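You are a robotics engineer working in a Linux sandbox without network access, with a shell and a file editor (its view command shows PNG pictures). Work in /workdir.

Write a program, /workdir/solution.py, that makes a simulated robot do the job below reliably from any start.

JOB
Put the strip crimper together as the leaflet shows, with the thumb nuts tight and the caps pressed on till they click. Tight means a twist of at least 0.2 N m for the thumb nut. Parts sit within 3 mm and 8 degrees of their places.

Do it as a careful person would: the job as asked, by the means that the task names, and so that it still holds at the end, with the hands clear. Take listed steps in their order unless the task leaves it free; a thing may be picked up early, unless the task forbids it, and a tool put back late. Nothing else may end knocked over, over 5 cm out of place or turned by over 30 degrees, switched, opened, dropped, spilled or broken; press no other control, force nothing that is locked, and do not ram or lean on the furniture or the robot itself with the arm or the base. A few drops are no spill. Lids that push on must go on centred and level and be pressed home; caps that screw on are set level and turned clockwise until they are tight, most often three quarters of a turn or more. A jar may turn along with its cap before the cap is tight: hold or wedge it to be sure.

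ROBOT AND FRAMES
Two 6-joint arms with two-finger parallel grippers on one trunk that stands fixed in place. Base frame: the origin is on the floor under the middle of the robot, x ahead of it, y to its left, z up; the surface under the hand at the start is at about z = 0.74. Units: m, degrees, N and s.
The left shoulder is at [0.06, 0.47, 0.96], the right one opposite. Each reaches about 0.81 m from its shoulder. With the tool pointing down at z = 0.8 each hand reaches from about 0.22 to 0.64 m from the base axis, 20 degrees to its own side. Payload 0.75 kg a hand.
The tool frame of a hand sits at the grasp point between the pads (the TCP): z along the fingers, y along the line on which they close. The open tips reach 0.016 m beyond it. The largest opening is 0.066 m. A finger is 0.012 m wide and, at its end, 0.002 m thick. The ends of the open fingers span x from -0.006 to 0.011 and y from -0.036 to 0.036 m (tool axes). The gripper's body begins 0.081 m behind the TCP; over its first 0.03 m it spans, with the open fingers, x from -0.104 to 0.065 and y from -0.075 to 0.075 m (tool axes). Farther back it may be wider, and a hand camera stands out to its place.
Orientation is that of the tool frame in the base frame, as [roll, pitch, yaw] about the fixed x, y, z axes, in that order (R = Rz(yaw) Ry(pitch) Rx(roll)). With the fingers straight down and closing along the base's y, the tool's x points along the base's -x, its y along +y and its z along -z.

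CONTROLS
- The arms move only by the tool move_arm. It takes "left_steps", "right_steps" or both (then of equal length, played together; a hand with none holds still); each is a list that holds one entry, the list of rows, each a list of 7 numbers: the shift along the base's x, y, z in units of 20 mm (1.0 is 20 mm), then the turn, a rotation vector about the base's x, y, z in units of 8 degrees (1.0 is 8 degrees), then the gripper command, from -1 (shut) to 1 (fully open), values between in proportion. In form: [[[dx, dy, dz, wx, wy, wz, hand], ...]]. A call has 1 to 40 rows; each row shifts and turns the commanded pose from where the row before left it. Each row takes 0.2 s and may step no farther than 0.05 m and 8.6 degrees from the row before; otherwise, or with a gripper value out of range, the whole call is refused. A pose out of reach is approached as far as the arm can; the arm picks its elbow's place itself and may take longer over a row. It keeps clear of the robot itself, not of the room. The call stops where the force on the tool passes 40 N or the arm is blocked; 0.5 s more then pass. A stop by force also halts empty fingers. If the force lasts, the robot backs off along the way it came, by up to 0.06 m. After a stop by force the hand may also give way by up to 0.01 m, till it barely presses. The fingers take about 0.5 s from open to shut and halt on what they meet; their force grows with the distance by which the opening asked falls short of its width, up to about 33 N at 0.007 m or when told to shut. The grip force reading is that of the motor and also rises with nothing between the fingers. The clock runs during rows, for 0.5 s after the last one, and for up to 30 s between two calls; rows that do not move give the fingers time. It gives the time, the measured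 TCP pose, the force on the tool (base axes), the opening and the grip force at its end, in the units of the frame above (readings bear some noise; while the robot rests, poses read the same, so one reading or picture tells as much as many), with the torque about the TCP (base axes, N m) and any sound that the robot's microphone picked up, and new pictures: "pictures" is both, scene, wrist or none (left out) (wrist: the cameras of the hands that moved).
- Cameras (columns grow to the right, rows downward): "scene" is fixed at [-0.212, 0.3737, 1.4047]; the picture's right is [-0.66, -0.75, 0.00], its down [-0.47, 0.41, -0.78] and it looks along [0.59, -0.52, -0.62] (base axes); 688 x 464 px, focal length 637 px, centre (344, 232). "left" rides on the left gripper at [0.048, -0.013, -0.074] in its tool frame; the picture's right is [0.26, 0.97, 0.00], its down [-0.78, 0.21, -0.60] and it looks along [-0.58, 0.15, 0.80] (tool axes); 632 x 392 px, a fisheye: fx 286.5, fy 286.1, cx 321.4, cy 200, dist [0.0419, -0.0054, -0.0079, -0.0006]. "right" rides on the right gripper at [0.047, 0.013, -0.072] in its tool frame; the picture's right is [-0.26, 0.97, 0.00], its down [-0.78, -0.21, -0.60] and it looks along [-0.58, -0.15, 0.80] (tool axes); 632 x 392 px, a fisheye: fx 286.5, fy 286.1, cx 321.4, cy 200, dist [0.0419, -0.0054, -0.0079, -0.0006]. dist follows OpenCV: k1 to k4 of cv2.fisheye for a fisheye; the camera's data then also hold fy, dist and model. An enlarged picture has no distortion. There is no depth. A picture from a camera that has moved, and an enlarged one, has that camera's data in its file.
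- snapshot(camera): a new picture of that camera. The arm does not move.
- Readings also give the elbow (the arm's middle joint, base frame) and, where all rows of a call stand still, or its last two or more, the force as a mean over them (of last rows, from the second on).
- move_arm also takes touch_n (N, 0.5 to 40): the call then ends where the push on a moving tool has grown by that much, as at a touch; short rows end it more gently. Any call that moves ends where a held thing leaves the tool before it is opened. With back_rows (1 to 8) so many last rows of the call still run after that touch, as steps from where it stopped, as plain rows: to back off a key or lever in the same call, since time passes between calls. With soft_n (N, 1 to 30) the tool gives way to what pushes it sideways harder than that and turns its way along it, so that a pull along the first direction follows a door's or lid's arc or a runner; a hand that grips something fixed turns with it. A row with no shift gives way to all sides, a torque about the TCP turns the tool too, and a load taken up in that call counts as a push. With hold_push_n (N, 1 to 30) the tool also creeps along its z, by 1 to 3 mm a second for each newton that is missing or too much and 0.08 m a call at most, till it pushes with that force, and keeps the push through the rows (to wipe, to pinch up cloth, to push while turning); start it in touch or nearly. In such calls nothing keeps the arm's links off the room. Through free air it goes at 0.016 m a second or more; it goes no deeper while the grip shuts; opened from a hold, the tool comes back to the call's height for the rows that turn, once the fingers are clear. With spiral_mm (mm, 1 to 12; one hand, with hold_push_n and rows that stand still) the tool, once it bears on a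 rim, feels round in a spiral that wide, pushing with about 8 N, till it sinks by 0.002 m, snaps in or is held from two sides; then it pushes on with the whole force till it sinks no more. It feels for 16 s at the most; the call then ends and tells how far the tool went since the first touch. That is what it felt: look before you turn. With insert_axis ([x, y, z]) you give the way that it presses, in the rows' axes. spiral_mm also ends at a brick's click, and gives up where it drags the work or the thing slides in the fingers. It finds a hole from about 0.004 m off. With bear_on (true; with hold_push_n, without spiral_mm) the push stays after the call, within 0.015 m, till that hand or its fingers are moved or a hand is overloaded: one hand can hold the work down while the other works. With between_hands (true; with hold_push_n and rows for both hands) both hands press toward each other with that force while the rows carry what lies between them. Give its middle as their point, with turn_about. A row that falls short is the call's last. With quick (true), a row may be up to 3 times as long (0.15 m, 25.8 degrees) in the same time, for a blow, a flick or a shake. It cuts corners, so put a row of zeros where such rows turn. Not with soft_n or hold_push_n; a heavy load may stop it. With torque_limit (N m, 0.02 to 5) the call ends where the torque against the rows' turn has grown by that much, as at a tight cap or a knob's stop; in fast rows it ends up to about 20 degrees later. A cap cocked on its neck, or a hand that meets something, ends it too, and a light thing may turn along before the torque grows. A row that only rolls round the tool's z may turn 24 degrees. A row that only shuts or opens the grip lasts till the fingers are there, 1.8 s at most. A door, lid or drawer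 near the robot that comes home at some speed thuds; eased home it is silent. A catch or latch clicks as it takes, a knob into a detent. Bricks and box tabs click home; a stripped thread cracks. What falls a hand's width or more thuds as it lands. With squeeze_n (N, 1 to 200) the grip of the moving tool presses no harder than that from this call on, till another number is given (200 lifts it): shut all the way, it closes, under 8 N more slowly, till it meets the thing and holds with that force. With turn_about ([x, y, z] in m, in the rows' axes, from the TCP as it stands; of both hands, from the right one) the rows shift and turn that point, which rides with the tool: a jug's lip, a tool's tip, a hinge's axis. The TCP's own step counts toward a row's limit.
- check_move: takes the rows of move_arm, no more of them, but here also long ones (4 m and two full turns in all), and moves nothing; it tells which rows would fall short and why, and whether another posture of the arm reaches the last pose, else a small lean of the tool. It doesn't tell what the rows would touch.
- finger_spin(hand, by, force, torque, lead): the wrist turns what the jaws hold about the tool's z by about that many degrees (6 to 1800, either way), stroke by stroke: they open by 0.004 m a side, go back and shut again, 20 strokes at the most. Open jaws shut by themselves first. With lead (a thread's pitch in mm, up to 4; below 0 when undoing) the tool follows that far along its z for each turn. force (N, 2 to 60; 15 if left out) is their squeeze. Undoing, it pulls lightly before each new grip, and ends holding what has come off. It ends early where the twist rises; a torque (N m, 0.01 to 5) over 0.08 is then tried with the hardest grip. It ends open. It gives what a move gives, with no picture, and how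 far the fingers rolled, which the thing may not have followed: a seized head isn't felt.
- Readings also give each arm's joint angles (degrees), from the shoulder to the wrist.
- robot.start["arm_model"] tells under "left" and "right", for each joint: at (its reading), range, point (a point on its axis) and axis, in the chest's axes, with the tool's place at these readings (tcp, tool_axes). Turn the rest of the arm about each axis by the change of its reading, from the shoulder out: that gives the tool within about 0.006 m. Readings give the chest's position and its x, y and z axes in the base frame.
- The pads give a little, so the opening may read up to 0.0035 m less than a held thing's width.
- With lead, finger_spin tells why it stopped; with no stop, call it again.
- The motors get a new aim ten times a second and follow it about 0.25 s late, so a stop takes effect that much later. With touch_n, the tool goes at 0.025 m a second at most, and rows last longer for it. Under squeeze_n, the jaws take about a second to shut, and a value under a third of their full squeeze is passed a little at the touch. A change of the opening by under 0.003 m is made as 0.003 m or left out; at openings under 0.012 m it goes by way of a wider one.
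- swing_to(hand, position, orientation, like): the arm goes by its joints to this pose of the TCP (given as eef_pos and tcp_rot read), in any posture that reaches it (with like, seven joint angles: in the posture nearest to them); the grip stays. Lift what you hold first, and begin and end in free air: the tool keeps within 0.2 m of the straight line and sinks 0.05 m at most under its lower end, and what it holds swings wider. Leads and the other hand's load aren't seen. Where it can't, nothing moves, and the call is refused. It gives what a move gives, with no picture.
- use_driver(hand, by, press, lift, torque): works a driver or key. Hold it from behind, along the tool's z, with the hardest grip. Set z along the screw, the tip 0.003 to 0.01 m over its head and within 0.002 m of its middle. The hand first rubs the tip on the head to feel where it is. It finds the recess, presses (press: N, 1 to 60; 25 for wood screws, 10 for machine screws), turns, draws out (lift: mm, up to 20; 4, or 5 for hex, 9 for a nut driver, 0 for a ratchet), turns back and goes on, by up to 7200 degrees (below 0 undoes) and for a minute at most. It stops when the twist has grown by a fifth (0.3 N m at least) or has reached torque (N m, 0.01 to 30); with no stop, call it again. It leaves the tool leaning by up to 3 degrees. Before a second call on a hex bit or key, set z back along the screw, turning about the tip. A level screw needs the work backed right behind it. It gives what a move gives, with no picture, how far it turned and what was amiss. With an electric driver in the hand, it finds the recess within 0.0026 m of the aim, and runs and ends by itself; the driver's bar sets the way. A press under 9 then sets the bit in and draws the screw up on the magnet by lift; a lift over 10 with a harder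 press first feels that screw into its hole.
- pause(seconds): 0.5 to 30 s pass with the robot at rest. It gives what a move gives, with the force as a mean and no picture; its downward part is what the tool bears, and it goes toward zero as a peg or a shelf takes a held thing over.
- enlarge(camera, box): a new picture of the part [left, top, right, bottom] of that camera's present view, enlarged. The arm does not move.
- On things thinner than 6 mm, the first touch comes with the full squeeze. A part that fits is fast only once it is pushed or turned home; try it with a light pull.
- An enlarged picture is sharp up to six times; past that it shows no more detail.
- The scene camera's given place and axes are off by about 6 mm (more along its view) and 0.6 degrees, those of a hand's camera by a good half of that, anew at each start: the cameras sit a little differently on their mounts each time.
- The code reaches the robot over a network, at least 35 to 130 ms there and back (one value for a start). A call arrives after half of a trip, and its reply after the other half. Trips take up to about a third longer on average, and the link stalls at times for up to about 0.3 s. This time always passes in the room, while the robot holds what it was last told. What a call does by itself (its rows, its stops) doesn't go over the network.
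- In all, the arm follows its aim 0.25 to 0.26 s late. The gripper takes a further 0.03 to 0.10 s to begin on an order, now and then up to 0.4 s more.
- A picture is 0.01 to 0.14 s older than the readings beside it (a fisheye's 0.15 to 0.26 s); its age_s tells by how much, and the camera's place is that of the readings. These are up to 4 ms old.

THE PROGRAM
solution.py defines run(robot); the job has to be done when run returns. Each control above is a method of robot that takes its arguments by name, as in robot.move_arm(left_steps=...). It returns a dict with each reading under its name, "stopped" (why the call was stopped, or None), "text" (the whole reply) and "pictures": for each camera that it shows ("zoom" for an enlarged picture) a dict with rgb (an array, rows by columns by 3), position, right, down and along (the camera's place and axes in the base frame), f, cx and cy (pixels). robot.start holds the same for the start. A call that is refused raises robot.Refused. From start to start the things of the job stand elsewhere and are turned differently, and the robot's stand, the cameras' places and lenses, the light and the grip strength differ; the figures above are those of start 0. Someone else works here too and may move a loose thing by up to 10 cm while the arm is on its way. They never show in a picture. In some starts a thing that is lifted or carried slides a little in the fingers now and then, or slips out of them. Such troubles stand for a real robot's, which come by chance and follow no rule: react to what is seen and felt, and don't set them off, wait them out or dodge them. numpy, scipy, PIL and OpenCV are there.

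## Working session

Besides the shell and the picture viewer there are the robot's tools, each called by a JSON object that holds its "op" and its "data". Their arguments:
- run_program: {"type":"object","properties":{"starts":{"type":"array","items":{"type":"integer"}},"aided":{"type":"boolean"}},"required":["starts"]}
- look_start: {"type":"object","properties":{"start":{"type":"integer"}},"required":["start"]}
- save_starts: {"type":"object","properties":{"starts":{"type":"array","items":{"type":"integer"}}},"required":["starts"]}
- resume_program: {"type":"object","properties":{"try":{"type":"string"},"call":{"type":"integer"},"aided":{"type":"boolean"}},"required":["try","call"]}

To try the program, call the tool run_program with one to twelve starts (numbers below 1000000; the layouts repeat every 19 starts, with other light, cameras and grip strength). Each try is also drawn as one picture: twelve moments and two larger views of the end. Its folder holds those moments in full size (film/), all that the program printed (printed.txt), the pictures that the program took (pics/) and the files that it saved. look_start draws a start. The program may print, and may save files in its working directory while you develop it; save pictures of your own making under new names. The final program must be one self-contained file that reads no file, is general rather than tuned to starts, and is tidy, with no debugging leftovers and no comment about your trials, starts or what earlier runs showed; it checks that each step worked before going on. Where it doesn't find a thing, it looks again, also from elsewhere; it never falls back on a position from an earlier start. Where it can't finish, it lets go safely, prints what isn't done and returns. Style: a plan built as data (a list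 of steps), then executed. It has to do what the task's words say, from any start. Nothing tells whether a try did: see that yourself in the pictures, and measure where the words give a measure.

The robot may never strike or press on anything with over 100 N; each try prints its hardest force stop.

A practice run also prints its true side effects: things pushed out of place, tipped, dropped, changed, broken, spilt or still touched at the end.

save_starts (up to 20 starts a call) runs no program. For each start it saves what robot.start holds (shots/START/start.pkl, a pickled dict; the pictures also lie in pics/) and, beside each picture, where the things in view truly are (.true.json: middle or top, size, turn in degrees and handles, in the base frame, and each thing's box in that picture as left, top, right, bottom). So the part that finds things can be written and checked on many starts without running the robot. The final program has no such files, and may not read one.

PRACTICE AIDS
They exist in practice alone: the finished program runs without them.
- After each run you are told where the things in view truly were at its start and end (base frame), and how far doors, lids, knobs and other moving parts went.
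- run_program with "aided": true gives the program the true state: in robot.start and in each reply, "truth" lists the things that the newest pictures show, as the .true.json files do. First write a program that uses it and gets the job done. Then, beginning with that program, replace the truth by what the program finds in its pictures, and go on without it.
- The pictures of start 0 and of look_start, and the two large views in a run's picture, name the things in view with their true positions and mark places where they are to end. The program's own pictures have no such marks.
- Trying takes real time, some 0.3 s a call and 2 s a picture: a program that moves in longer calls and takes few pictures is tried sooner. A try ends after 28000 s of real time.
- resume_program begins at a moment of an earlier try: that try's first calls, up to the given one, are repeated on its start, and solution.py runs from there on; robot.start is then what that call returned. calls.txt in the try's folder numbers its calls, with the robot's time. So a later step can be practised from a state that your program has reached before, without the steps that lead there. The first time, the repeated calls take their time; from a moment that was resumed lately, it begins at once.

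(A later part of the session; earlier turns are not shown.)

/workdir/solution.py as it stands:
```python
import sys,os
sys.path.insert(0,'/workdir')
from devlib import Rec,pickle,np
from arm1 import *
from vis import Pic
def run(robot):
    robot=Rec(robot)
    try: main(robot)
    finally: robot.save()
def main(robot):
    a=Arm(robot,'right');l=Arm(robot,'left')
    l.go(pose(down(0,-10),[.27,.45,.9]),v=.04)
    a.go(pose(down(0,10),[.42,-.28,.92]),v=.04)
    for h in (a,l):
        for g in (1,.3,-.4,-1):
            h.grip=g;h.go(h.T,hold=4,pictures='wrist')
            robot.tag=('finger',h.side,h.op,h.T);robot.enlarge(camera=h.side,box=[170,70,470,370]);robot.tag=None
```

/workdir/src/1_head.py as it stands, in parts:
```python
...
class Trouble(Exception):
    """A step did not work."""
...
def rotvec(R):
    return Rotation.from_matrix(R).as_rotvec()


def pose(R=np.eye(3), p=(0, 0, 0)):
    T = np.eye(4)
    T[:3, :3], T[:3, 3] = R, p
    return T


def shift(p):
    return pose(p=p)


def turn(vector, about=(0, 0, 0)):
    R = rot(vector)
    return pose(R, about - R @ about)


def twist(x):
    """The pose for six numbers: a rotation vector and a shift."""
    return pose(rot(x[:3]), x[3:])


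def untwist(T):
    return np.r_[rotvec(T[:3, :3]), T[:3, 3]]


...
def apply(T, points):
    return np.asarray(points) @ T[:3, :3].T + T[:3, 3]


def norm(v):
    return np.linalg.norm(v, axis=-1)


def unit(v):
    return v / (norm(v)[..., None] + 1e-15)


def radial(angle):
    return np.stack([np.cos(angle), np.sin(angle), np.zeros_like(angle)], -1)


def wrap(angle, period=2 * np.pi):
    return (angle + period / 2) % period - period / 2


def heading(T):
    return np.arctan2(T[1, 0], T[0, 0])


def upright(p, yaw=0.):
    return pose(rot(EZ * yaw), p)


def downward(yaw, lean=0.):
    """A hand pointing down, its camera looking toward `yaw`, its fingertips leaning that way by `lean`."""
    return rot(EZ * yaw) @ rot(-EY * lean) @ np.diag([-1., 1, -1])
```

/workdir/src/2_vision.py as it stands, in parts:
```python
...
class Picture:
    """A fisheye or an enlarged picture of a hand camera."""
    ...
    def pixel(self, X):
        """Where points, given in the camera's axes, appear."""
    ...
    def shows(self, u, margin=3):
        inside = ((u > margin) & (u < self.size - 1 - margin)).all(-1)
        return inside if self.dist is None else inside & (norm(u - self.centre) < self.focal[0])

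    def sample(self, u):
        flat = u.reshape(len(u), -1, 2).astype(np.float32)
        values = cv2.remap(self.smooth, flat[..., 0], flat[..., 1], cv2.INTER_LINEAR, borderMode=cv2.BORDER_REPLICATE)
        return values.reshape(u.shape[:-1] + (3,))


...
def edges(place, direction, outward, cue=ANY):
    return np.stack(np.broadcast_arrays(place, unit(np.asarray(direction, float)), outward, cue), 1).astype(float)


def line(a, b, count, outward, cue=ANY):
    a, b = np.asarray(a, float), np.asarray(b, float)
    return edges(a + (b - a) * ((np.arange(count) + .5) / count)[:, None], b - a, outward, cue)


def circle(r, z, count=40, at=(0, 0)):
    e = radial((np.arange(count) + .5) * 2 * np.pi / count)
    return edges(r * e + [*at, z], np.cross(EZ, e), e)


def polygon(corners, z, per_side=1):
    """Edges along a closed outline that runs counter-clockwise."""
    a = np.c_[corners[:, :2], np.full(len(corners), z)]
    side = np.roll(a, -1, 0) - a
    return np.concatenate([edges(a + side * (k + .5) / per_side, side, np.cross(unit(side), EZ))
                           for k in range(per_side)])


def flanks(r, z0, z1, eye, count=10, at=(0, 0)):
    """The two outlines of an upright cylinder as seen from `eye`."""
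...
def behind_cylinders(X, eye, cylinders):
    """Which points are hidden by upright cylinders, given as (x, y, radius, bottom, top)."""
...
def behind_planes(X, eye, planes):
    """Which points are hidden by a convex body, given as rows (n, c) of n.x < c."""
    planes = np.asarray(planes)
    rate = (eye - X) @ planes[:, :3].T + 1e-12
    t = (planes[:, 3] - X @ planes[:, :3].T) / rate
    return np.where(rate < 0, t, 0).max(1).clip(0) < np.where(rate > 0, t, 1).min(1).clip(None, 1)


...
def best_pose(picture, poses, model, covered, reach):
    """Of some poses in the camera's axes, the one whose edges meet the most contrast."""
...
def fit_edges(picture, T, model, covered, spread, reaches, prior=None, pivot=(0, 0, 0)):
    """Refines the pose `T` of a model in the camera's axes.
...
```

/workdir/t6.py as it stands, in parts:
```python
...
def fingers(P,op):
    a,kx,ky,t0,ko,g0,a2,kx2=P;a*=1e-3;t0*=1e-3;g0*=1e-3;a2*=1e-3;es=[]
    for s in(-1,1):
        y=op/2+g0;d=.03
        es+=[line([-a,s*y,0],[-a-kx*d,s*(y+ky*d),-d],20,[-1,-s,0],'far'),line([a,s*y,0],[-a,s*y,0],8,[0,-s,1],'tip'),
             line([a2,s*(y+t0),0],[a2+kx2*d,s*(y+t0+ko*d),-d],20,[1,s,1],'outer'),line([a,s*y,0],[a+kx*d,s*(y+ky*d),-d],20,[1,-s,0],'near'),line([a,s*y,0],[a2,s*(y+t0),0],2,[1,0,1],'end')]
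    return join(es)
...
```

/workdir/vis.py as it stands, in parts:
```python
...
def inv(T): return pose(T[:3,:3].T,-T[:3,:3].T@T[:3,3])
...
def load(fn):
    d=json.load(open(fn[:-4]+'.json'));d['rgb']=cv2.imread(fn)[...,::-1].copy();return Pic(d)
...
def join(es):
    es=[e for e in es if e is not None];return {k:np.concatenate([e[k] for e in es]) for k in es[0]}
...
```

View /workdir/tmp/m.png

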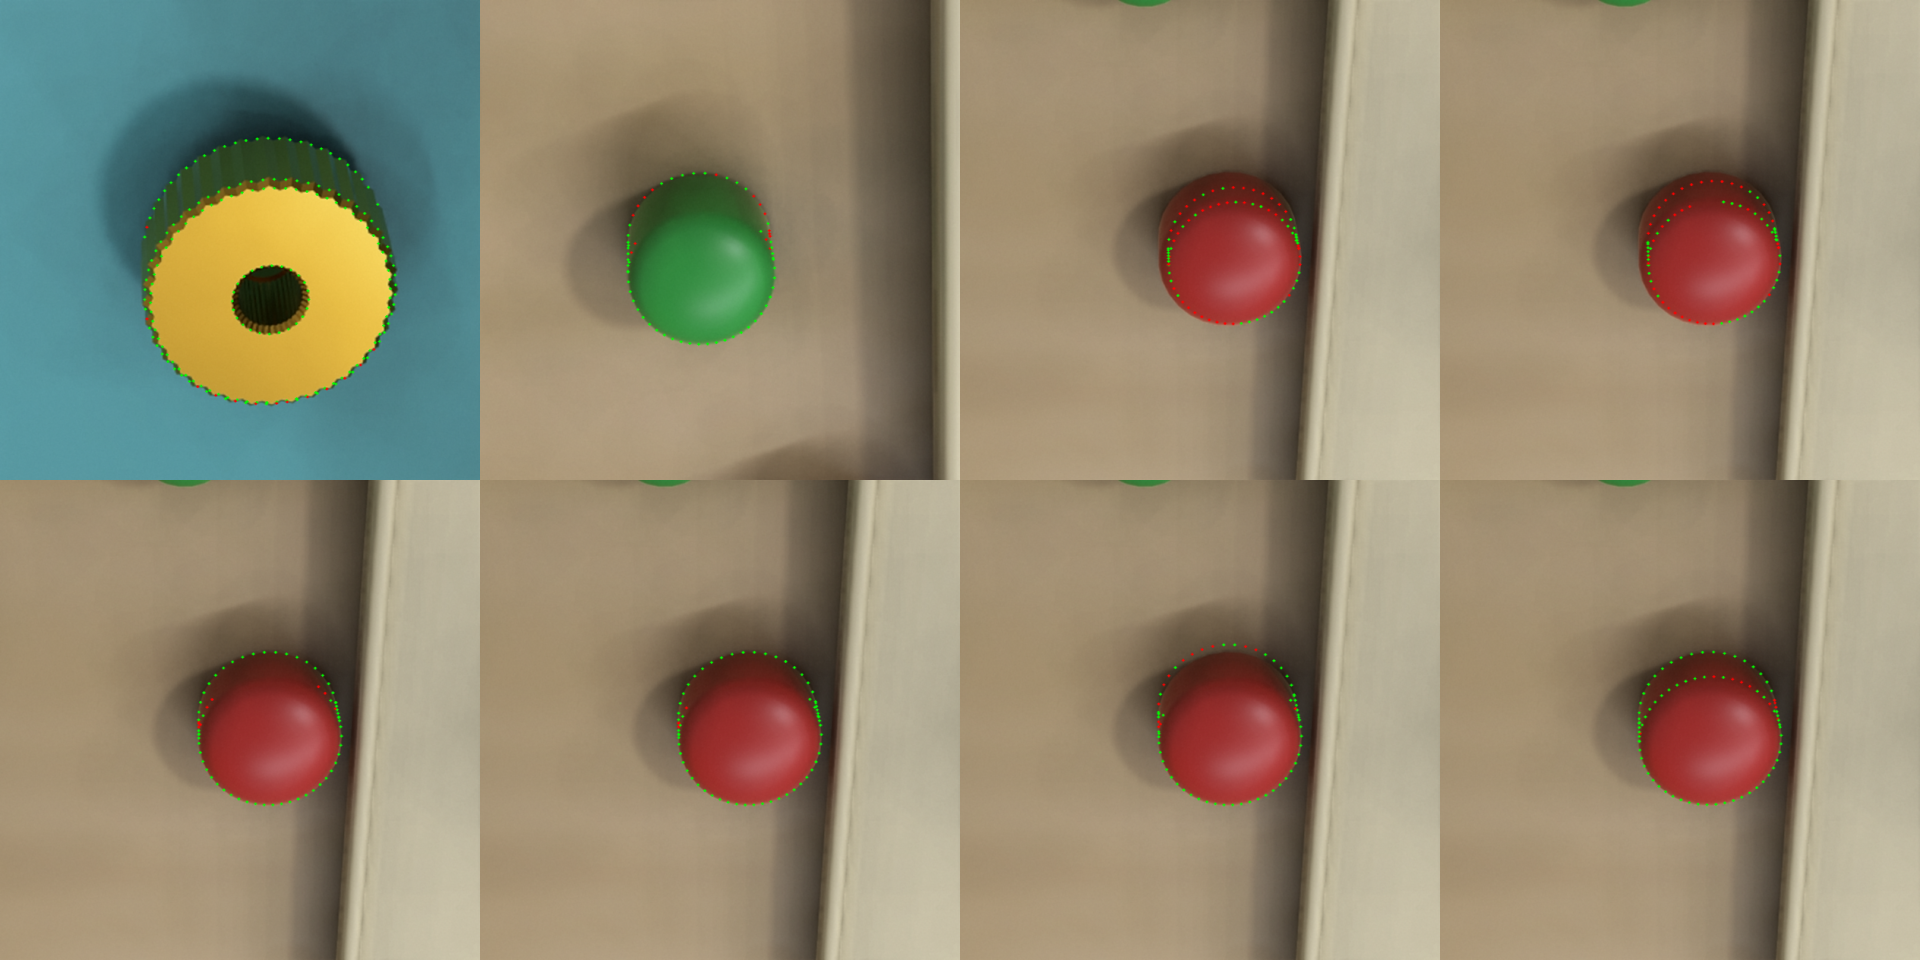

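```bash
cd /workdir && cat > src/3_shapes.py <<'E'
# ------------------------------------------------------------------------------------------ the things

@dataclass(eq=False)
class Kind:
    """A kind of part.  Its frame lies under its middle, with z up its axis."""
    name: str
    radius: float
    height: float
    bore: float             # radius of the hole in its top
    fixed: np.ndarray       # edges that do not depend on the view
    solids: list            # (radius or outline, bottom, top) of what hides its edges
    period: float = 0.      # the turn after which it looks the same; 0 if it is round
    dome: float = 0.        # radius with which its top is rounded off

    def model(self, eye):
        e = [self.fixed] + [flanks(r, z0, z1, eye) for r, z0, z1 in self.solids if np.isscalar(r)]
        if self.dome:
            out = radial(np.arctan2(-eye[1], -eye[0]) + np.linspace(-1.4, 1.4, 24))
            core = out * (self.radius - self.dome) + EZ * (self.height - self.dome)
            view = unit(eye - core)
            n = unit(out * view[:, 2:] - EZ * (view * out).sum(1)[:, None])
            e.append(edges(core + self.dome * n, np.cross(n, view), n))
        e = np.concatenate(e)
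        return e[~self.hides(e[:, 0], eye)]

    def hides(self, X, eye):
        ray = X[:, None] + unit(eye - X)[:, None] * np.geomspace(.4 * MM, .07, 40)[:, None]
        r, angle, z = norm(ray[..., :2]), np.arctan2(ray[..., 1], ray[..., 0]), ray[..., 2]
        hidden = np.zeros(len(X), bool)
        for outline, z0, z1 in self.solids:
            if not np.isscalar(outline):
                rim = polygon(outline, 0, 8)[:, 0]
                outline = np.interp(angle, np.arctan2(rim[:, 1], rim[:, 0]), norm(rim), period=2 * np.pi)
            hidden |= ((r < outline - 5e-5) & (r > self.bore + 5e-5) & (z > z0) & (z < z1 - 5e-5)).any(1)
        return hidden


CHAMFER = .6 * MM


def tube(name, r, h, bore):
    c = CHAMFER
    fixed = [circle(r - c, h), circle(r, h - c), circle(r, c / 3), circle(bore + c, h, 24), circle(bore, h - c, 24)]
    return Kind(name, r, h, bore + c, np.concatenate(fixed), [(r, c / 3, h - c)])


def cap(name, r, h):
    return Kind(name, r, h, 0, circle(r, .4 * MM), [(r, .4 * MM, h - 3 * MM)], dome=3 * MM)


def rollers():
    tooth = np.array([[18.53, -1.85, 0], [21, -1.46, 0], [23.15, -.61, 0]]) * MM
    tooth = np.r_[tooth, tooth[::-1] * [1, -1, 1]]
    flutes = np.concatenate([tooth @ rot(EZ * k * 20 * DEG).T for k in range(18)])
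    hexagon = .0112 * radial(np.arange(6) * 60 * DEG)
    body = [polygon(flutes, .024), polygon(flutes, 0)]
    hub = [circle(.00633, .047), polygon(hexagon, .047, 6), circle(.0117, .024), circle(.0117, .0344)]
    return (Kind('plain roller', .023, .024, .00633, np.concatenate(body + [circle(.00633, .024)]),
                 [(flutes, 0, .024)], 20 * DEG),
            Kind('driving roller', .023, .047, .00633, np.concatenate(body + hub),
                 [(flutes, 0, .024), (.0117, .024, .0344), (hexagon, .035, .047)], 60 * DEG))


def knob():
    angle = np.arange(48) * 7.5 * DEG
    lobes = radial(angle) * (.0227 + .00227 * np.cos(6 * angle))[:, None]
    fixed = [polygon(lobes, .02, 2), polygon(lobes, 0, 2), circle(.0063, .02)]
    return Kind('knob', .025, .02, .0063, np.concatenate(fixed), [(lobes, 0, .02)], 60 * DEG)


def thumb_nut():
    knurl = radial(np.arange(72) * 5 * DEG) * np.resize([1, .97], 72)[:, None]
    fixed = [polygon(.0124 * knurl, .014), polygon(.013 * knurl, .0134), polygon(.013 * knurl, .0045),
             circle(.00385, .014, 24)]
    return Kind('thumb nut', .013, .014, .0039, np.concatenate(fixed), [(.013 * knurl, .0045, .0134)], 10 * DEG)


def bridge_plate():
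    corners = [radial((np.linspace(0, 90, 5) + 90 * k) * DEG) * .012 + [x * .083, y * .008, 0]
               for k, (x, y) in enumerate([(1, 1), (-1, 1), (-1, -1), (1, -1)])]
    outline = np.concatenate(corners)
    fixed = [polygon(outline, z) for z in (0, .007)]
    fixed += [line([-.08, y, z], [.08, y, z], 30, EY * y) for y in (-.02, .02) for z in (0, .007)]
    fixed += [circle(.0124, .007, 30, (.0218, 0))] + [circle(.0034, .007, 16, (x, 0)) for x in (-.078, -.0218, .078)]
    return Kind('bridge plate', .02, .007, 0, np.concatenate(fixed), [(outline, 0, .007)], 360 * DEG)


SLEEVE = tube('spacer sleeve', .008, .034, .00335)
BUSH = tube('steel bush', .006, .034, .00335)
COLLAR = tube('bronze collar', .013, .009, .00635)
GUIDE = tube('guide roller', .011, .030, .00335)
GREEN_CAP = cap('green cap', .008, .013)
RED_CAP = cap('red cap', .011, .0115)
PLAIN, DRIVING = rollers()
KNOB, NUT, BRIDGE = knob(), thumb_nut(), bridge_plate()

# The base's frame lies in the middle of its top.  Its posts: place, radius, height and chamfer.
Post = namedtuple('Post', 'name x y radius height chamfer')
STUD_A = Post('outer stud', -.078, .022, .00296, .053, .0011)
STUD_B = Post('middle stud', -.0218, .022, .00296, .053, .0011)
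STUD_C = Post('other outer stud', .078, .022, .00296, .053, .0011)
SHAFT = Post('shaft', .0218, .022, .00594, .073, .0015)
PIN_A = Post('pin', -.0235, -.038, .00296, .039, .0011)
PIN_B = Post('other pin', .0235, -.038, .00296, .039, .0011)
POSTS = STUD_A, STUD_B, STUD_C, SHAFT, PIN_A, PIN_B
BASE_HALF, BASE_SIDE, BASE_FILLET = np.array([.1, .06]), .0144, .00293
BASE_TOP = .016     # above the table


def base_outline(eye):
    """The outline of the base's slab, whose edges are rounded."""
    e = []
    for axis, sign in (0, 1), (0, -1), (1, 1), (1, -1):
        out, along = np.eye(3)[axis] * sign, np.eye(3)[1 - axis]
        depth = BASE_SIDE - BASE_FILLET if eye @ out > BASE_HALF[axis] else BASE_FILLET
        core = out * (BASE_HALF[axis] - BASE_FILLET) - EZ * depth
        n = unit(np.cross(along, eye - core))
        n *= np.sign(n @ out)
        half = along * (BASE_HALF[1 - axis] - .006)
        e.append(line(core + BASE_FILLET * n - half, core + BASE_FILLET * n + half, 50 if axis else 30, n, BLUER))
    return np.concatenate(e)


def base_model(eye):
    e = [base_outline(eye)]
    for _, x, y, r, h, c in POSTS:
        e += [circle(r - .9 * c, h, 16, (x, y)), circle(r, h - 1.1 * c, 20, (x, y)), circle(r, 0, 12, (x, y)),
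              flanks(r, .003, h - c, eye, 8, (x, y))]
    e = np.concatenate(e)
    return e[~behind_cylinders(e[:, 0], eye, [(x, y, r - 2e-4, 0, h - 1.3 * c) for _, x, y, r, h, c in POSTS])]


# A hand's frame lies between the ends of its fingers.  Each finger is a pyramid; its faces lie, at a height d above
# its end, at a + b d from the middle (half width) or from the opening's side (inner and outer face).
HALF_WIDTH, OUTER_HALF_WIDTH, INNER_FACE, OUTER_FACE = (.0051, .345), (.0048, .205), (0, .097), (.0019, .44)
TIPS = shift([0, 0, .016])
WIDEST = .066


def finger_edges(opening):
    def corner(width, face, x, y, d):
        return np.array([x * (width[0] + width[1] * d), y * (opening / 2 + face[0] + face[1] * d), -d])
    e = []
    for y in -1, 1:
        far, near, outer = (HALF_WIDTH, INNER_FACE, -1, y), (HALF_WIDTH, INNER_FACE, 1, y), \
            (OUTER_HALF_WIDTH, OUTER_FACE, 1, y)
        e += [line(corner(*far, 0), corner(*far, .03), 20, (-1, -y, 0), DARKER),
              line(corner(*near, 0), corner(*far, 0), 10, (0, -y, 1), DARKER),
              line(corner(*outer, 0), corner(*outer, .03), 20, (1, y, 1), DARKER)]
    return np.concatenate(e)


def behind_fingers(X, eye, opening, margin=.7 * MM):
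    hidden = np.zeros(len(X), bool)
    half = opening / 2
    for y in -1, 1:
        blade = [(0, 0, 1, margin), (0, -y, -INNER_FACE[1], margin - half),
                 (0, y, OUTER_FACE[1], half + OUTER_FACE[0] + margin)]
        blade += [(x, 0, HALF_WIDTH[1], HALF_WIDTH[0] + margin) for x in (-1, 1)]
        root = [(0, 0, 1, -.047), (0, -y, 0, -half - .003), (0, y, 0, half + .05), (1, 0, 0, .023), (-1, 0, 0, .023)]
        hidden |= behind_planes(X, eye, blade) | behind_planes(X, eye, root)
    return hidden


E
cat > src/4_arm.py <<'E'
# ------------------------------------------------------------------------------------------------ the arms

Look = namedtuple('Look', 'arm q opening picture')


class Arm:
    """One arm.  `q` are joint readings; the true joints lie `offsets` from them."""
    JOINTS = [0, 1, 3, 4, 5, 6]
    ELBOW = 2

    def __init__(self, robot, side):
        self.robot, self.side = robot, side
        model, chest = robot.start['arm_model'][side], np.array(robot.start['chest position'])
        self.q = self.q_model = np.radians(model['at'])[self.JOINTS]
        self.limits = np.radians(model['range'])[self.JOINTS].T
        self.points = np.array(model['point'])[self.JOINTS] + chest
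        self.axes = unit(np.array(model['axis'])[self.JOINTS])
        self.tool = pose(Rotation.from_matrix(np.transpose(model['tool_axes'])).as_matrix(), model['tcp'] + chest)
        self.shoulder = self.points[1]
        self.read(robot.start)
        self.aim = self.tcp(self.q)
        self.grip = WIDEST
        # A joint stops short of its aim by its sag and by its friction; both are learnt as the arm moves.
        self.lag = np.radians([[0] * 6, [.15, .7, .6, .3, .3, .3]]).T
        self.lag_doubt = np.tile(np.diag(np.radians([.5, .2]) ** 2), (6, 1, 1))
        self.offsets = np.zeros(6)
        camera = robot.start['pictures'][side]
        self.fisheye = Picture(camera)
        axes = Rotation.from_matrix(np.transpose([camera['right'], camera['down'], camera['along']])).as_matrix()
        self.mount = inv(self.hand()) @ pose(axes, camera['position'])

    # ---- kinematics

    def tcp(self, q, with_jacobian=False):
        T, axes, points = np.eye(4), [], []
        for axis, point, angle in zip(self.axes, self.points, q - self.q_model):
            axes.append(T[:3, :3] @ axis)
            points.append(apply(T, point))
            T = T @ turn(axis * angle, point)
        T = T @ self.tool
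        return (T, np.c_[axes, np.cross(axes, T[:3, 3] - points)].T) if with_jacobian else T

    def joints_for_tcp(self, goal, q):
        for _ in range(30):
            T, J = self.tcp(q, True)
            error = np.r_[rotvec(goal[:3, :3] @ T[:3, :3].T), goal[:3, 3] - T[:3, 3]]
            if abs(error).max() < 1e-6:
                return q
            step = np.linalg.solve(J.T @ J + 1e-6 * np.eye(6), J.T @ error)
            q = q + step * min(1, .4 / abs(step).max())
        return None

    def hand(self, q=None):
        return self.tcp((self.q if q is None else q) + self.offsets) @ TIPS

    def camera(self, q=None):
        return self.hand(q) @ self.mount

    def solve(self, hand, near=None):
        """The joint readings at which the hand has this pose, or None if it is out of easy reach."""
        wrist = apply(hand @ inv(TIPS) @ inv(self.tool), self.points[4]) - self.shoulder
        if norm(wrist) > (.585 if near is None else .6):
            return None
        bearing = np.arctan2(wrist[1], wrist[0])
        seed = np.array([np.sign(self.axes[0, 2]) * bearing, .5, 1, 0, 1.4, 0]) if near is None else near + self.offsets
        q = self.joints_for_tcp(hand @ inv(TIPS), seed)
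        if q is None:
            return None
        q = wrap(q - self.offsets)
        margin = (12 if near is None else 1) * DEG
        return q if (q > self.limits[0] + margin).all() and (q < self.limits[1] - margin).all() else None

    def bearing(self, point):
        return np.arctan2(*(point - self.shoulder)[1::-1])

    # ---- moving

    def read(self, reply):
        self.reply = reply
        R = Rotation.from_euler('xyz', reply[f'{self.side}_tcp_rot'], degrees=True).as_matrix()
        rounded = np.radians(reply[f'{self.side}_joint angles'])[self.JOINTS]
        q = self.joints_for_tcp(pose(R, reply[f'{self.side}_eef_pos']), rounded)
        self.q = rounded if q is None else q
        self.opening = reply[f'{self.side}_opening']
        self.force = np.array(reply[f'{self.side}_ft_force'])

    def send(self, aims, **options):
        rows = []
        for aim in aims:
            step = np.r_[(aim[:3, 3] - self.aim[:3, 3]) / .02, rotvec(aim[:3, :3] @ self.aim[:3, :3].T) / (8 * DEG)]
            count = int(max(norm(step[:3]) / 2.45, norm(step[3:]) / 1.06)) + 1
            rows += [[*map(float, step / count), 2 * self.grip / WIDEST - 1]] * count
            self.aim = aim
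        for first in range(0, len(rows), 40):
            self.read(self.robot.move_arm(**{f'{self.side}_steps': [rows[first:first + 40]]}, **options))
            if self.reply['stopped']:
                self.aim = self.tcp(self.q + self.lag[:, 0])
                raise Trouble(f'the {self.side} arm was stopped: {self.reply["stopped"]}')

    def follow(self, path, learn=True, **options):
        """Goes through joint readings, aiming beyond each by what the joint will lag."""
        q, way, aims = self.q, np.zeros(6), []
        for goal in path:
            way = np.where(abs(goal - q) > .02 * DEG / len(path), np.sign(goal - q), way)
            q = goal
            aims.append(q + self.lag[:, 0] + way * self.lag[:, 1])
        moved = abs(q - self.q).max()
        self.send([self.tcp(aim) for aim in aims + aims[-1:]], **options)
        self.lag_doubt += np.diag(np.radians([.01 + moved, .005 + .2 * moved]) ** 2)
        for k in np.flatnonzero(way) if learn else []:
            h, P = np.array([1, way[k]]), self.lag_doubt[k]
            gain = P @ h / (h @ P @ h + (.06 * DEG) ** 2)
            self.lag[k] += gain * (aims[-1][k] - self.q[k] - h @ self.lag[k])
            P -= np.outer(gain, h @ P)

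    def travel(self, hand, **options):
        """Goes to a pose by the joints; for long ways through free air."""
        goal = self.solve(hand)
        if goal is None:
            raise Trouble(f'the {self.side} hand cannot reach {hand[:3, 3].round(2)}')
        rows = max(norm(hand[:3, 3] - self.hand()[:3, 3]) / .04, abs(goal - self.q).max() / (7.5 * DEG))
        self.follow(np.linspace(self.q, goal, int(rows) + 2)[1:], **options)

    # ---- looking

    def look(self, point=None, radius=None):
        """An enlarged picture: of a ball round a point, or else of the view past the fingers."""
        centre, half = np.array([self.fisheye.centre[0], 130]), 130
        if point is not None:
            X = apply(inv(self.camera()), point)
            centre, half = self.fisheye.pixel(X), int(np.clip(radius / norm(X) * self.fisheye.focal[0], 40, 190))
        corner = np.clip(np.round(centre) - half, 0, self.fisheye.size - 2 * half)
        reply = self.robot.enlarge(camera=self.side, box=[int(v) for v in (*corner, *(corner + 2 * half))])
        return Look(self, self.q, self.opening, Picture(reply['pictures']['zoom']))

    def view(self, point, distance, yaw=None, lean=-22 * DEG):
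        """A pose of the hand that shows a point past the fingers, leaning by `lean` or as much more as it takes."""
        yaw = self.bearing(point) if yaw is None else yaw
        for lean in np.arange(lean, 40 * DEG, 3 * DEG):
            camera = pose(downward(yaw, lean)) @ self.mount
            hand = pose(downward(yaw, lean), point - apply(camera, distance * np.array([0, -.24, .97])))
            if self.solve(hand) is not None:
                return hand
        raise Trouble(f'the {self.side} camera cannot be brought to see {point.round(2)}')

    def covers(self, opening):
        """Tells which points, in the camera's axes, the fingers hide."""
        return lambda X: behind_fingers(apply(self.mount, X), self.mount[:3, 3], opening)


E
python3 - <<'E'
import pickle,numpy as np
st=pickle.load(open('/workdir/shots/0/start.pkl','rb'));print(st.keys());print(st['arm_model']['right'])
import json,glob
P=[]
for f in glob.glob('/workdir/shots/*/pics/*.true.json'):
    d=json.load(open(f));d=d['things'] if isinstance(d,dict) else d
    P+=[t['centre'] for t in d]
print(np.min(P,0),np.max(P,0))
E
```

```text
dict_keys(['stopped', 'text', 'clock', 'left_eef_pos', 'left_tcp_rot', 'left_ft_force', 'left_moment', 'left_opening', 'left_grasp_force', 'left_joint angles', 'left_elbow', 'right_eef_pos', 'right_tcp_rot', 'right_ft_force', 'right_moment', 'right_opening', 'right_grasp_force', 'right_joint angles', 'right_elbow', 'chest position', 'chest axes', 'pictures', 'arm_model'])
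{'at': [50.58, 8.56, 0.0, 79.89, 0.15, 92.43, 50.31], 'range': [[-175.0, 175.0], [-104.0, 70.0], [0.0, 0.0], [2.0, 178.0], [-175.0, 175.0], [-105.0, 126.0], [-175.0, 175.0]], 'point': [[0.06, -0.47, -0.048], [0.06, -0.47, 0.0], [0.06, -0.47, 0.0], [0.1257, -0.39, 0.2878], [0.2527, -0.2356, 0.2932], [0.3162, -0.1584, 0.2959], [0.3149, -0.1594, 0.1912]], 'axis': [[0.0, 0.0, 1.0], [-0.7725, 0.635, 0.0], [0.0, 0.0, 0.0], [-0.7725, 0.635, 0.0], [0.6348, 0.7722, 0.0271], [-0.7725, 0.635, 0.0026], [-0.0118, -0.0102, -0.9999]], 'slides': [False, False, False, False, False, False, False], 'tcp': [0.3139, -0.1604, 0.0962], 'tool_axes': [[-0.9999, -0.0038, 0.011], [-0.004, 0.9999, -0.0102], [-0.011, -0.0102, -0.9999]]}
[ 0.261 -0.741  0.746] [0.566 0.356 0.784]
```

```bash
cd /workdir && cat > src/5_calib.py <<'E'
# ------------------------------------------------------------------------------------------- calibration

def nothing(X):
    return np.zeros(len(X), bool)


def adjoint(T):
    R = T[:3, :3]
    return np.block([[R, np.zeros((3, 3))], [np.cross(T[:3, 3], R.T).T, R]])


def flattened(look, height, xs, ys):
    """A picture as laid onto a level plane, indexed [x, y], and where that is seen."""
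    grid = np.stack(np.broadcast_arrays(xs[:, None], ys[None], height), -1)
    X = apply(inv(look.arm.camera(look.q)), grid)
    u = look.picture.pixel(X)
    fingers = look.arm.covers(look.opening)(X[::3, ::3].reshape(-1, 3)).reshape(X[::3, ::3].shape[:2])
    fingers = cv2.resize(cv2.dilate(np.uint8(fingers), np.ones((3, 3))), (len(ys), len(xs)))
    return look.picture.sample(u), look.picture.shows(u) & (X[..., 2] > .02) & (fingers == 0)


def fit_mount(arm):
    """Finds how the camera sits on the hand from how it sees the fingers."""
    look = arm.look(arm.hand()[:3, 3], .045)
    fingers, nominal = finger_edges(look.opening), inv(arm.mount)
    ray = unit(arm.mount[:3, 3])
    fits = []
    for depth in -.008, 0, .008:
        starts = [nominal @ shift(ray * depth + [x * MM, y * MM, 0]) for x in (-6, -3, 0, 3, 6) for y in (-6, -3, 0, 3, 6)]
        start = best_pose(look.picture, starts, lambda eye: fingers, nothing, 16)
        fits.append(fit_edges(look.picture, start, lambda eye: fingers, nothing, [.3 * DEG] * 3 + [.01] * 3,
                              (20, 10, 5, 3), nominal))
    return max(fits, key=lambda fit: fit.match)


def blue_slab(look, table):
    """The middle, heading and area of the largest blue patch in a picture."""
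    cell = 2 * MM
    xs, ys = np.arange(.1, .75, cell), np.arange(-.75, .4, cell)
    rgb, seen = flattened(look, table + BASE_TOP, xs, ys)
    r, g, b = np.log(rgb + 5).transpose(2, 0, 1)
    blue = cv2.morphologyEx(np.uint8(seen & (b - g > .2) & (b - r > .3)), cv2.MORPH_CLOSE, np.ones((3, 3)))
    patches = cv2.findContours(cv2.morphologyEx(blue, cv2.MORPH_OPEN, np.ones((5, 5))), cv2.RETR_EXTERNAL,
                               cv2.CHAIN_APPROX_SIMPLE)[0]
    if not patches:
        return None, 0., 0.
    patch = max(patches, key=cv2.contourArea)
    corners = cv2.boxPoints(cv2.minAreaRect(patch))[:, ::-1] * cell + [xs[0], ys[0]]
    side = max(corners[1] - corners[0], corners[2] - corners[1], key=norm)
    return np.r_[corners.mean(0), table + BASE_TOP], np.arctan2(side[1], side[0]), cv2.contourArea(patch) * cell ** 2


def fit_base_afresh(look, table):
    """The pose of the bare base in the camera's axes, from a picture that shows most of it."""
    middle, yaw, _ = blue_slab(look, table)
    if middle is None:
        return Fit(None, 0., 0, None)
    covered, fits = look.arm.covers(look.opening), []
    for flip in 0, np.pi:
        T = rough = inv(look.arm.camera(look.q)) @ upright(middle, yaw + flip)
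        spread = [4 * DEG, 4 * DEG, 10 * DEG, .03, .03, .02]
        T = fit_edges(look.picture, T, base_outline, covered, spread, (50, 30, 16, 8, 4)).T
        fits.append(fit_edges(look.picture, T, base_model, covered, spread, (8, 5, 3, 2), rough))
    return max(fits, key=lambda fit: fit.match)


def calibrate(arms, mounts, sightings, table):
    """Finds the joints' offsets, the cameras' mounts and the base's pose from sightings (look, fit) of the base."""
    def whiten(covariance):
        return np.linalg.cholesky(np.linalg.inv(covariance)).T

    wobble = np.diag([.08 * DEG] * 3 + [.4 * MM] * 3) ** 2
    weights = [whiten(np.linalg.inv(fit.info) + adjoint(inv(fit.T)) @ wobble @ adjoint(inv(fit.T)).T)
               for _, fit in sightings]
    first = sightings[0][0].arm.camera(sightings[0][0].q) @ sightings[0][1].T

    def adopt(x):
        for arm, mount, own in zip(arms, mounts, x[4:].reshape(-1, 12)):
            arm.offsets, arm.mount = own[:6], inv(mount.T @ twist(own[6:]))
        return upright([first[0, 3] + x[0], first[1, 3] + x[1], table + BASE_TOP + x[2]], heading(first) + x[3])

    def misfit(x):
        base = adopt(x)
        terms = [W @ untwist(inv(look.arm.camera(look.q) @ fit.T) @ base) for W, (look, fit) in zip(weights, sightings)]
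        for mount, own in zip(mounts, x[4:].reshape(-1, 12)):
            terms += [own[:6] / (3 * DEG), np.linalg.cholesky(mount.info).T @ own[6:]]
        return np.concatenate(terms + [x[2:3] / (3 * MM)])

    return adopt(least_squares(misfit, np.zeros(4 + 12 * len(arms)), loss='soft_l1', f_scale=2, x_scale=.01).x)


E
cat > exp_collect.py <<'E'
def run(robot):
    table=.74
    arms=[Arm(robot,'right'),Arm(robot,'left')];R,L=arms;mounts=[];looks=[];keep={}
    for arm,ys in((R,(-.27,-.46,-.65)),(L,(-.07,.11,.29))):
        arm.grip=.04;arm.travel(arm.view(np.array([.41,ys[2],table]),.35));arm.follow([arm.q]*2)
        m=fit_mount(arm);print('mount',m.match,(untwist(inv(m.T)@inv(arm.mount))/([DEG]*3+[MM]*3)).round(1));mounts.append(m);arm.mount=inv(m.T);arm.grip=WIDEST
        for y in ys[::-1]:
            arm.travel(arm.view(np.array([.41,y,table]),.35));robot.tag='survey';looks.append(arm.look());robot.tag=None
        arm.travel(pose(downward(0),[.3,.38 if arm is L else -.42,.97]))
    mid=max((blue_slab(l,table) for l in looks),key=lambda b:b[2])[0];S=[]
    for arm,dist,yaw,lean in[(R,.36,0,-20),(R,.27,-70,-10),(R,.24,0,15),(R,.27,70,-10),(R,.22,30,0),(R,.22,-30,-20),(R,.22,110,10),(R,.22,-110,10),(L,.42,0,10),(L,.45,-25,20),(L,.40,20,25)]:
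        if arm is L and S[-1][0].arm is R:R.travel(pose(downward(0),[.3,-.55,.97]))
        try:arm.travel(arm.view(mid,dist,arm.bearing(mid)+yaw*DEG,lean*DEG))
        except Trouble as e:print(e);continue
        robot.tag='base';l=arm.look();robot.tag=None;f=fit_base_afresh(l,table);print(arm.side[0],round(f.match,2),f.count,end='; ')
        if f.match>.5:
            S.append((l,f));mid=(arm.camera()@f.T)[:3,3] if len(S)==1 else mid
    base=calibrate(arms,mounts,S,table);print('\nbase',base[:3,3].round(4),round(heading(base)/DEG,1),[(a.offsets/DEG).round(1) for a in arms])
    a=L;a.travel(pose(downward(0),[.3,.38,.97]))
    a=R;a.travel(pose(downward(0),[.35,-.3,.9]));a.follow([a.q]*2)
    print('lag',(a.lag/DEG).round(2).T.tolist());T=a.tcp(a.q)
    r=robot.swing_to(hand='right',position=[float(v) for v in T[:3,3]],orientation=[float(v) for v in Rotation.from_matrix(T[:3,:3]).as_euler('xyz',degrees=True)]);q=a.q;a.read(r);a.aim=T;print('swing',((a.q-q)/DEG).round(2))
    for dz in(.02,-.02,.02,-.02):a.travel(shift([dz,dz,dz])@a.hand())
    print('lag',(a.lag/DEG).round(2).T.tolist())
E
cat > dev.py <<'E'
"""dev harness: records calls, replays them offline"""
import pickle,glob,json,time,os,sys,numpy as np,cv2
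np.set_printoptions(precision=4,suppress=True,linewidth=170)
def strip(r):
    d={k:v for k,v in r.items() if k!='pictures'}
    d['pictures']={c:{k:v for k,v in p.items() if k!='rgb'} for c,p in (r.get('pictures') or {}).items()};return d
class Rec:
    def __init__(s,robot):
        s._r=robot;s.start=robot.start;s.Refused=robot.Refused;s.log=[('start',{},strip(robot.start))];s.tag=None
    def __getattr__(s,n):
        if n[0]=='_': raise AttributeError(n)
        f=getattr(s._r,n)
        def g(**kw):
            t=time.time();r=f(**kw);d=strip(r);d['wall']=time.time()-t;d['tag']=s.tag;s.log.append((n,kw,d));return r
        return g
    def save(s): pickle.dump(s.log,open('log.pkl','wb'))
class Replay:
    class Refused(Exception): pass
    def __init__(s,d):
        s.d=d;s.log=pickle.load(open(d+'/log.pkl','rb'));s.i=0;s.tag=None;s.files={}
        fs={c:sorted(glob.glob(f'{d}/pics/*_{c}.png'),key=lambda f:int(os.path.basename(f).split('_')[0])) for c in('zoom','left','right','scene')}
        for i,(n,kw,r) in enumerate(s.log):
            for c in r['pictures']:
                if fs[c]: s.files[i,c]=fs[c].pop(0)
        s.start=s.get(0)
    def get(s,i):
        r=dict(s.log[i][2]);r['pictures']={c:dict(p,rgb=cv2.imread(s.files[i,c])[...,::-1].copy()) for c,p in r['pictures'].items() if (i,c) in s.files};return r
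    def __getattr__(s,n):
        if n[0]=='_': raise AttributeError(n)
        def g(**kw):
            s.i+=1;assert s.log[s.i][0]==n,(s.i,n,s.log[s.i][0]);return s.get(s.i)
        return g
def source(): return ''.join(open(f).read() for f in sorted(glob.glob('/workdir/src/*.py')))
def truth(d):
    t=json.load(open(d));return t['things'] if isinstance(t,dict) else t
E
cat > build.py <<'E'
"""python3 build.py [exp_file] -> solution.py with the recording harness; python3 build.py final -> the bare program"""
import sys,dev
s=dev.source()
if sys.argv[1:]!=['final']:
    for f in sys.argv[1:]: s+='\n'+open(f).read()
    s+='''
import sys as _s;_s.path.insert(0,'/workdir');import dev as _d
_run=run
def run(robot):
    robot=_d.Rec(robot)
    try: _run(robot)
    finally: robot.save()
'''
open('/workdir/solution.py','w').write(s)
E
python3 build.py exp_collect.py && python3 - <<'E'
import sys,pickle;sys.path.insert(0,'/workdir')
import dev;exec(dev.source())
class Rb: start=pickle.load(open('/workdir/shots/0/start.pkl','rb'))
for side,ys in(('right',(-.27,-.46,-.65)),('left',(-.07,.11,.29))):
    a=Arm(Rb,side)
    for y in ys:
        h=a.view(np.array([.41,y,.74]),.35);print(side,y,h[:3,3],np.degrees(np.arccos(-h[2,2])).round(),np.degrees(a.solve(h)).round())
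for d,y,l in[(.42,0,10),(.45,-25,20),(.40,20,25)]:
  for m in([.4,-.25,.756],[.45,-.31,.756],[.35,-.12,.756]):
    m=np.array(m)
    try:h=a.view(m,d,a.bearing(m)+y*DEG,l*DEG);print(h[:3,3],np.degrees(np.arccos(-h[2,2])).round(),np.degrees(a.solve(h)).round())
    except Trouble as e:print(e)
E
```

```text
right -0.27 [ 0.4089 -0.2452  0.9893] 22.0 [ 32.  29.  62.   1. 111.   3.]
right -0.46 [ 0.4207 -0.4376  0.9893] 22.0 [  5.  17.  80.   1. 104.   3.]
right -0.65 [ 0.4302 -0.6355  0.9893] 22.0 [-25.  26.  66.   1. 110.   3.]
left -0.07 [0.3358 0.0021 0.9654] 5.0 [60. 36. 52. -0. 87.  2.]
left 0.11 [0.3752 0.1128 0.9855] 13.0 [ 48.  37.  48.   1. 109.   3.]
left 0.29 [0.4106 0.2639 0.9866] 22.0 [ 30.  27.  66.   1. 109.   3.]
[ 0.2883 -0.0838  1.0029] 19.0 [68. 38. 42. -1. 80.  3.]
[ 0.3184 -0.114   0.9689] 28.0 [67. 40. 49. -2. 63.  4.]
[0.2538 0.0076 1.0308] 10.0 [68. 21. 64. -1. 85.  4.]
[ 0.3658 -0.0143  1.0096] 23.0 [ 53.  31.  56.  14.  76. -38.]
[ 0.4098 -0.05    0.9835] 29.0 [ 50.  41.  44.  18.  72. -40.]
[0.3124 0.1015 1.0216] 20.0 [ 50.   6.  90.  13.  69. -42.]
[ 0.2323 -0.1234  0.9672] 25.0 [ 78.  41.  47. -14.  72.  36.]
[ 0.2574 -0.1663  0.9321] 34.0 [ 79.  48.  42. -21.  62.  41.]
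[0.1804 0.0039 0.9672] 25.0 [ 82.  11.  94. -18.  56.  46.]
```

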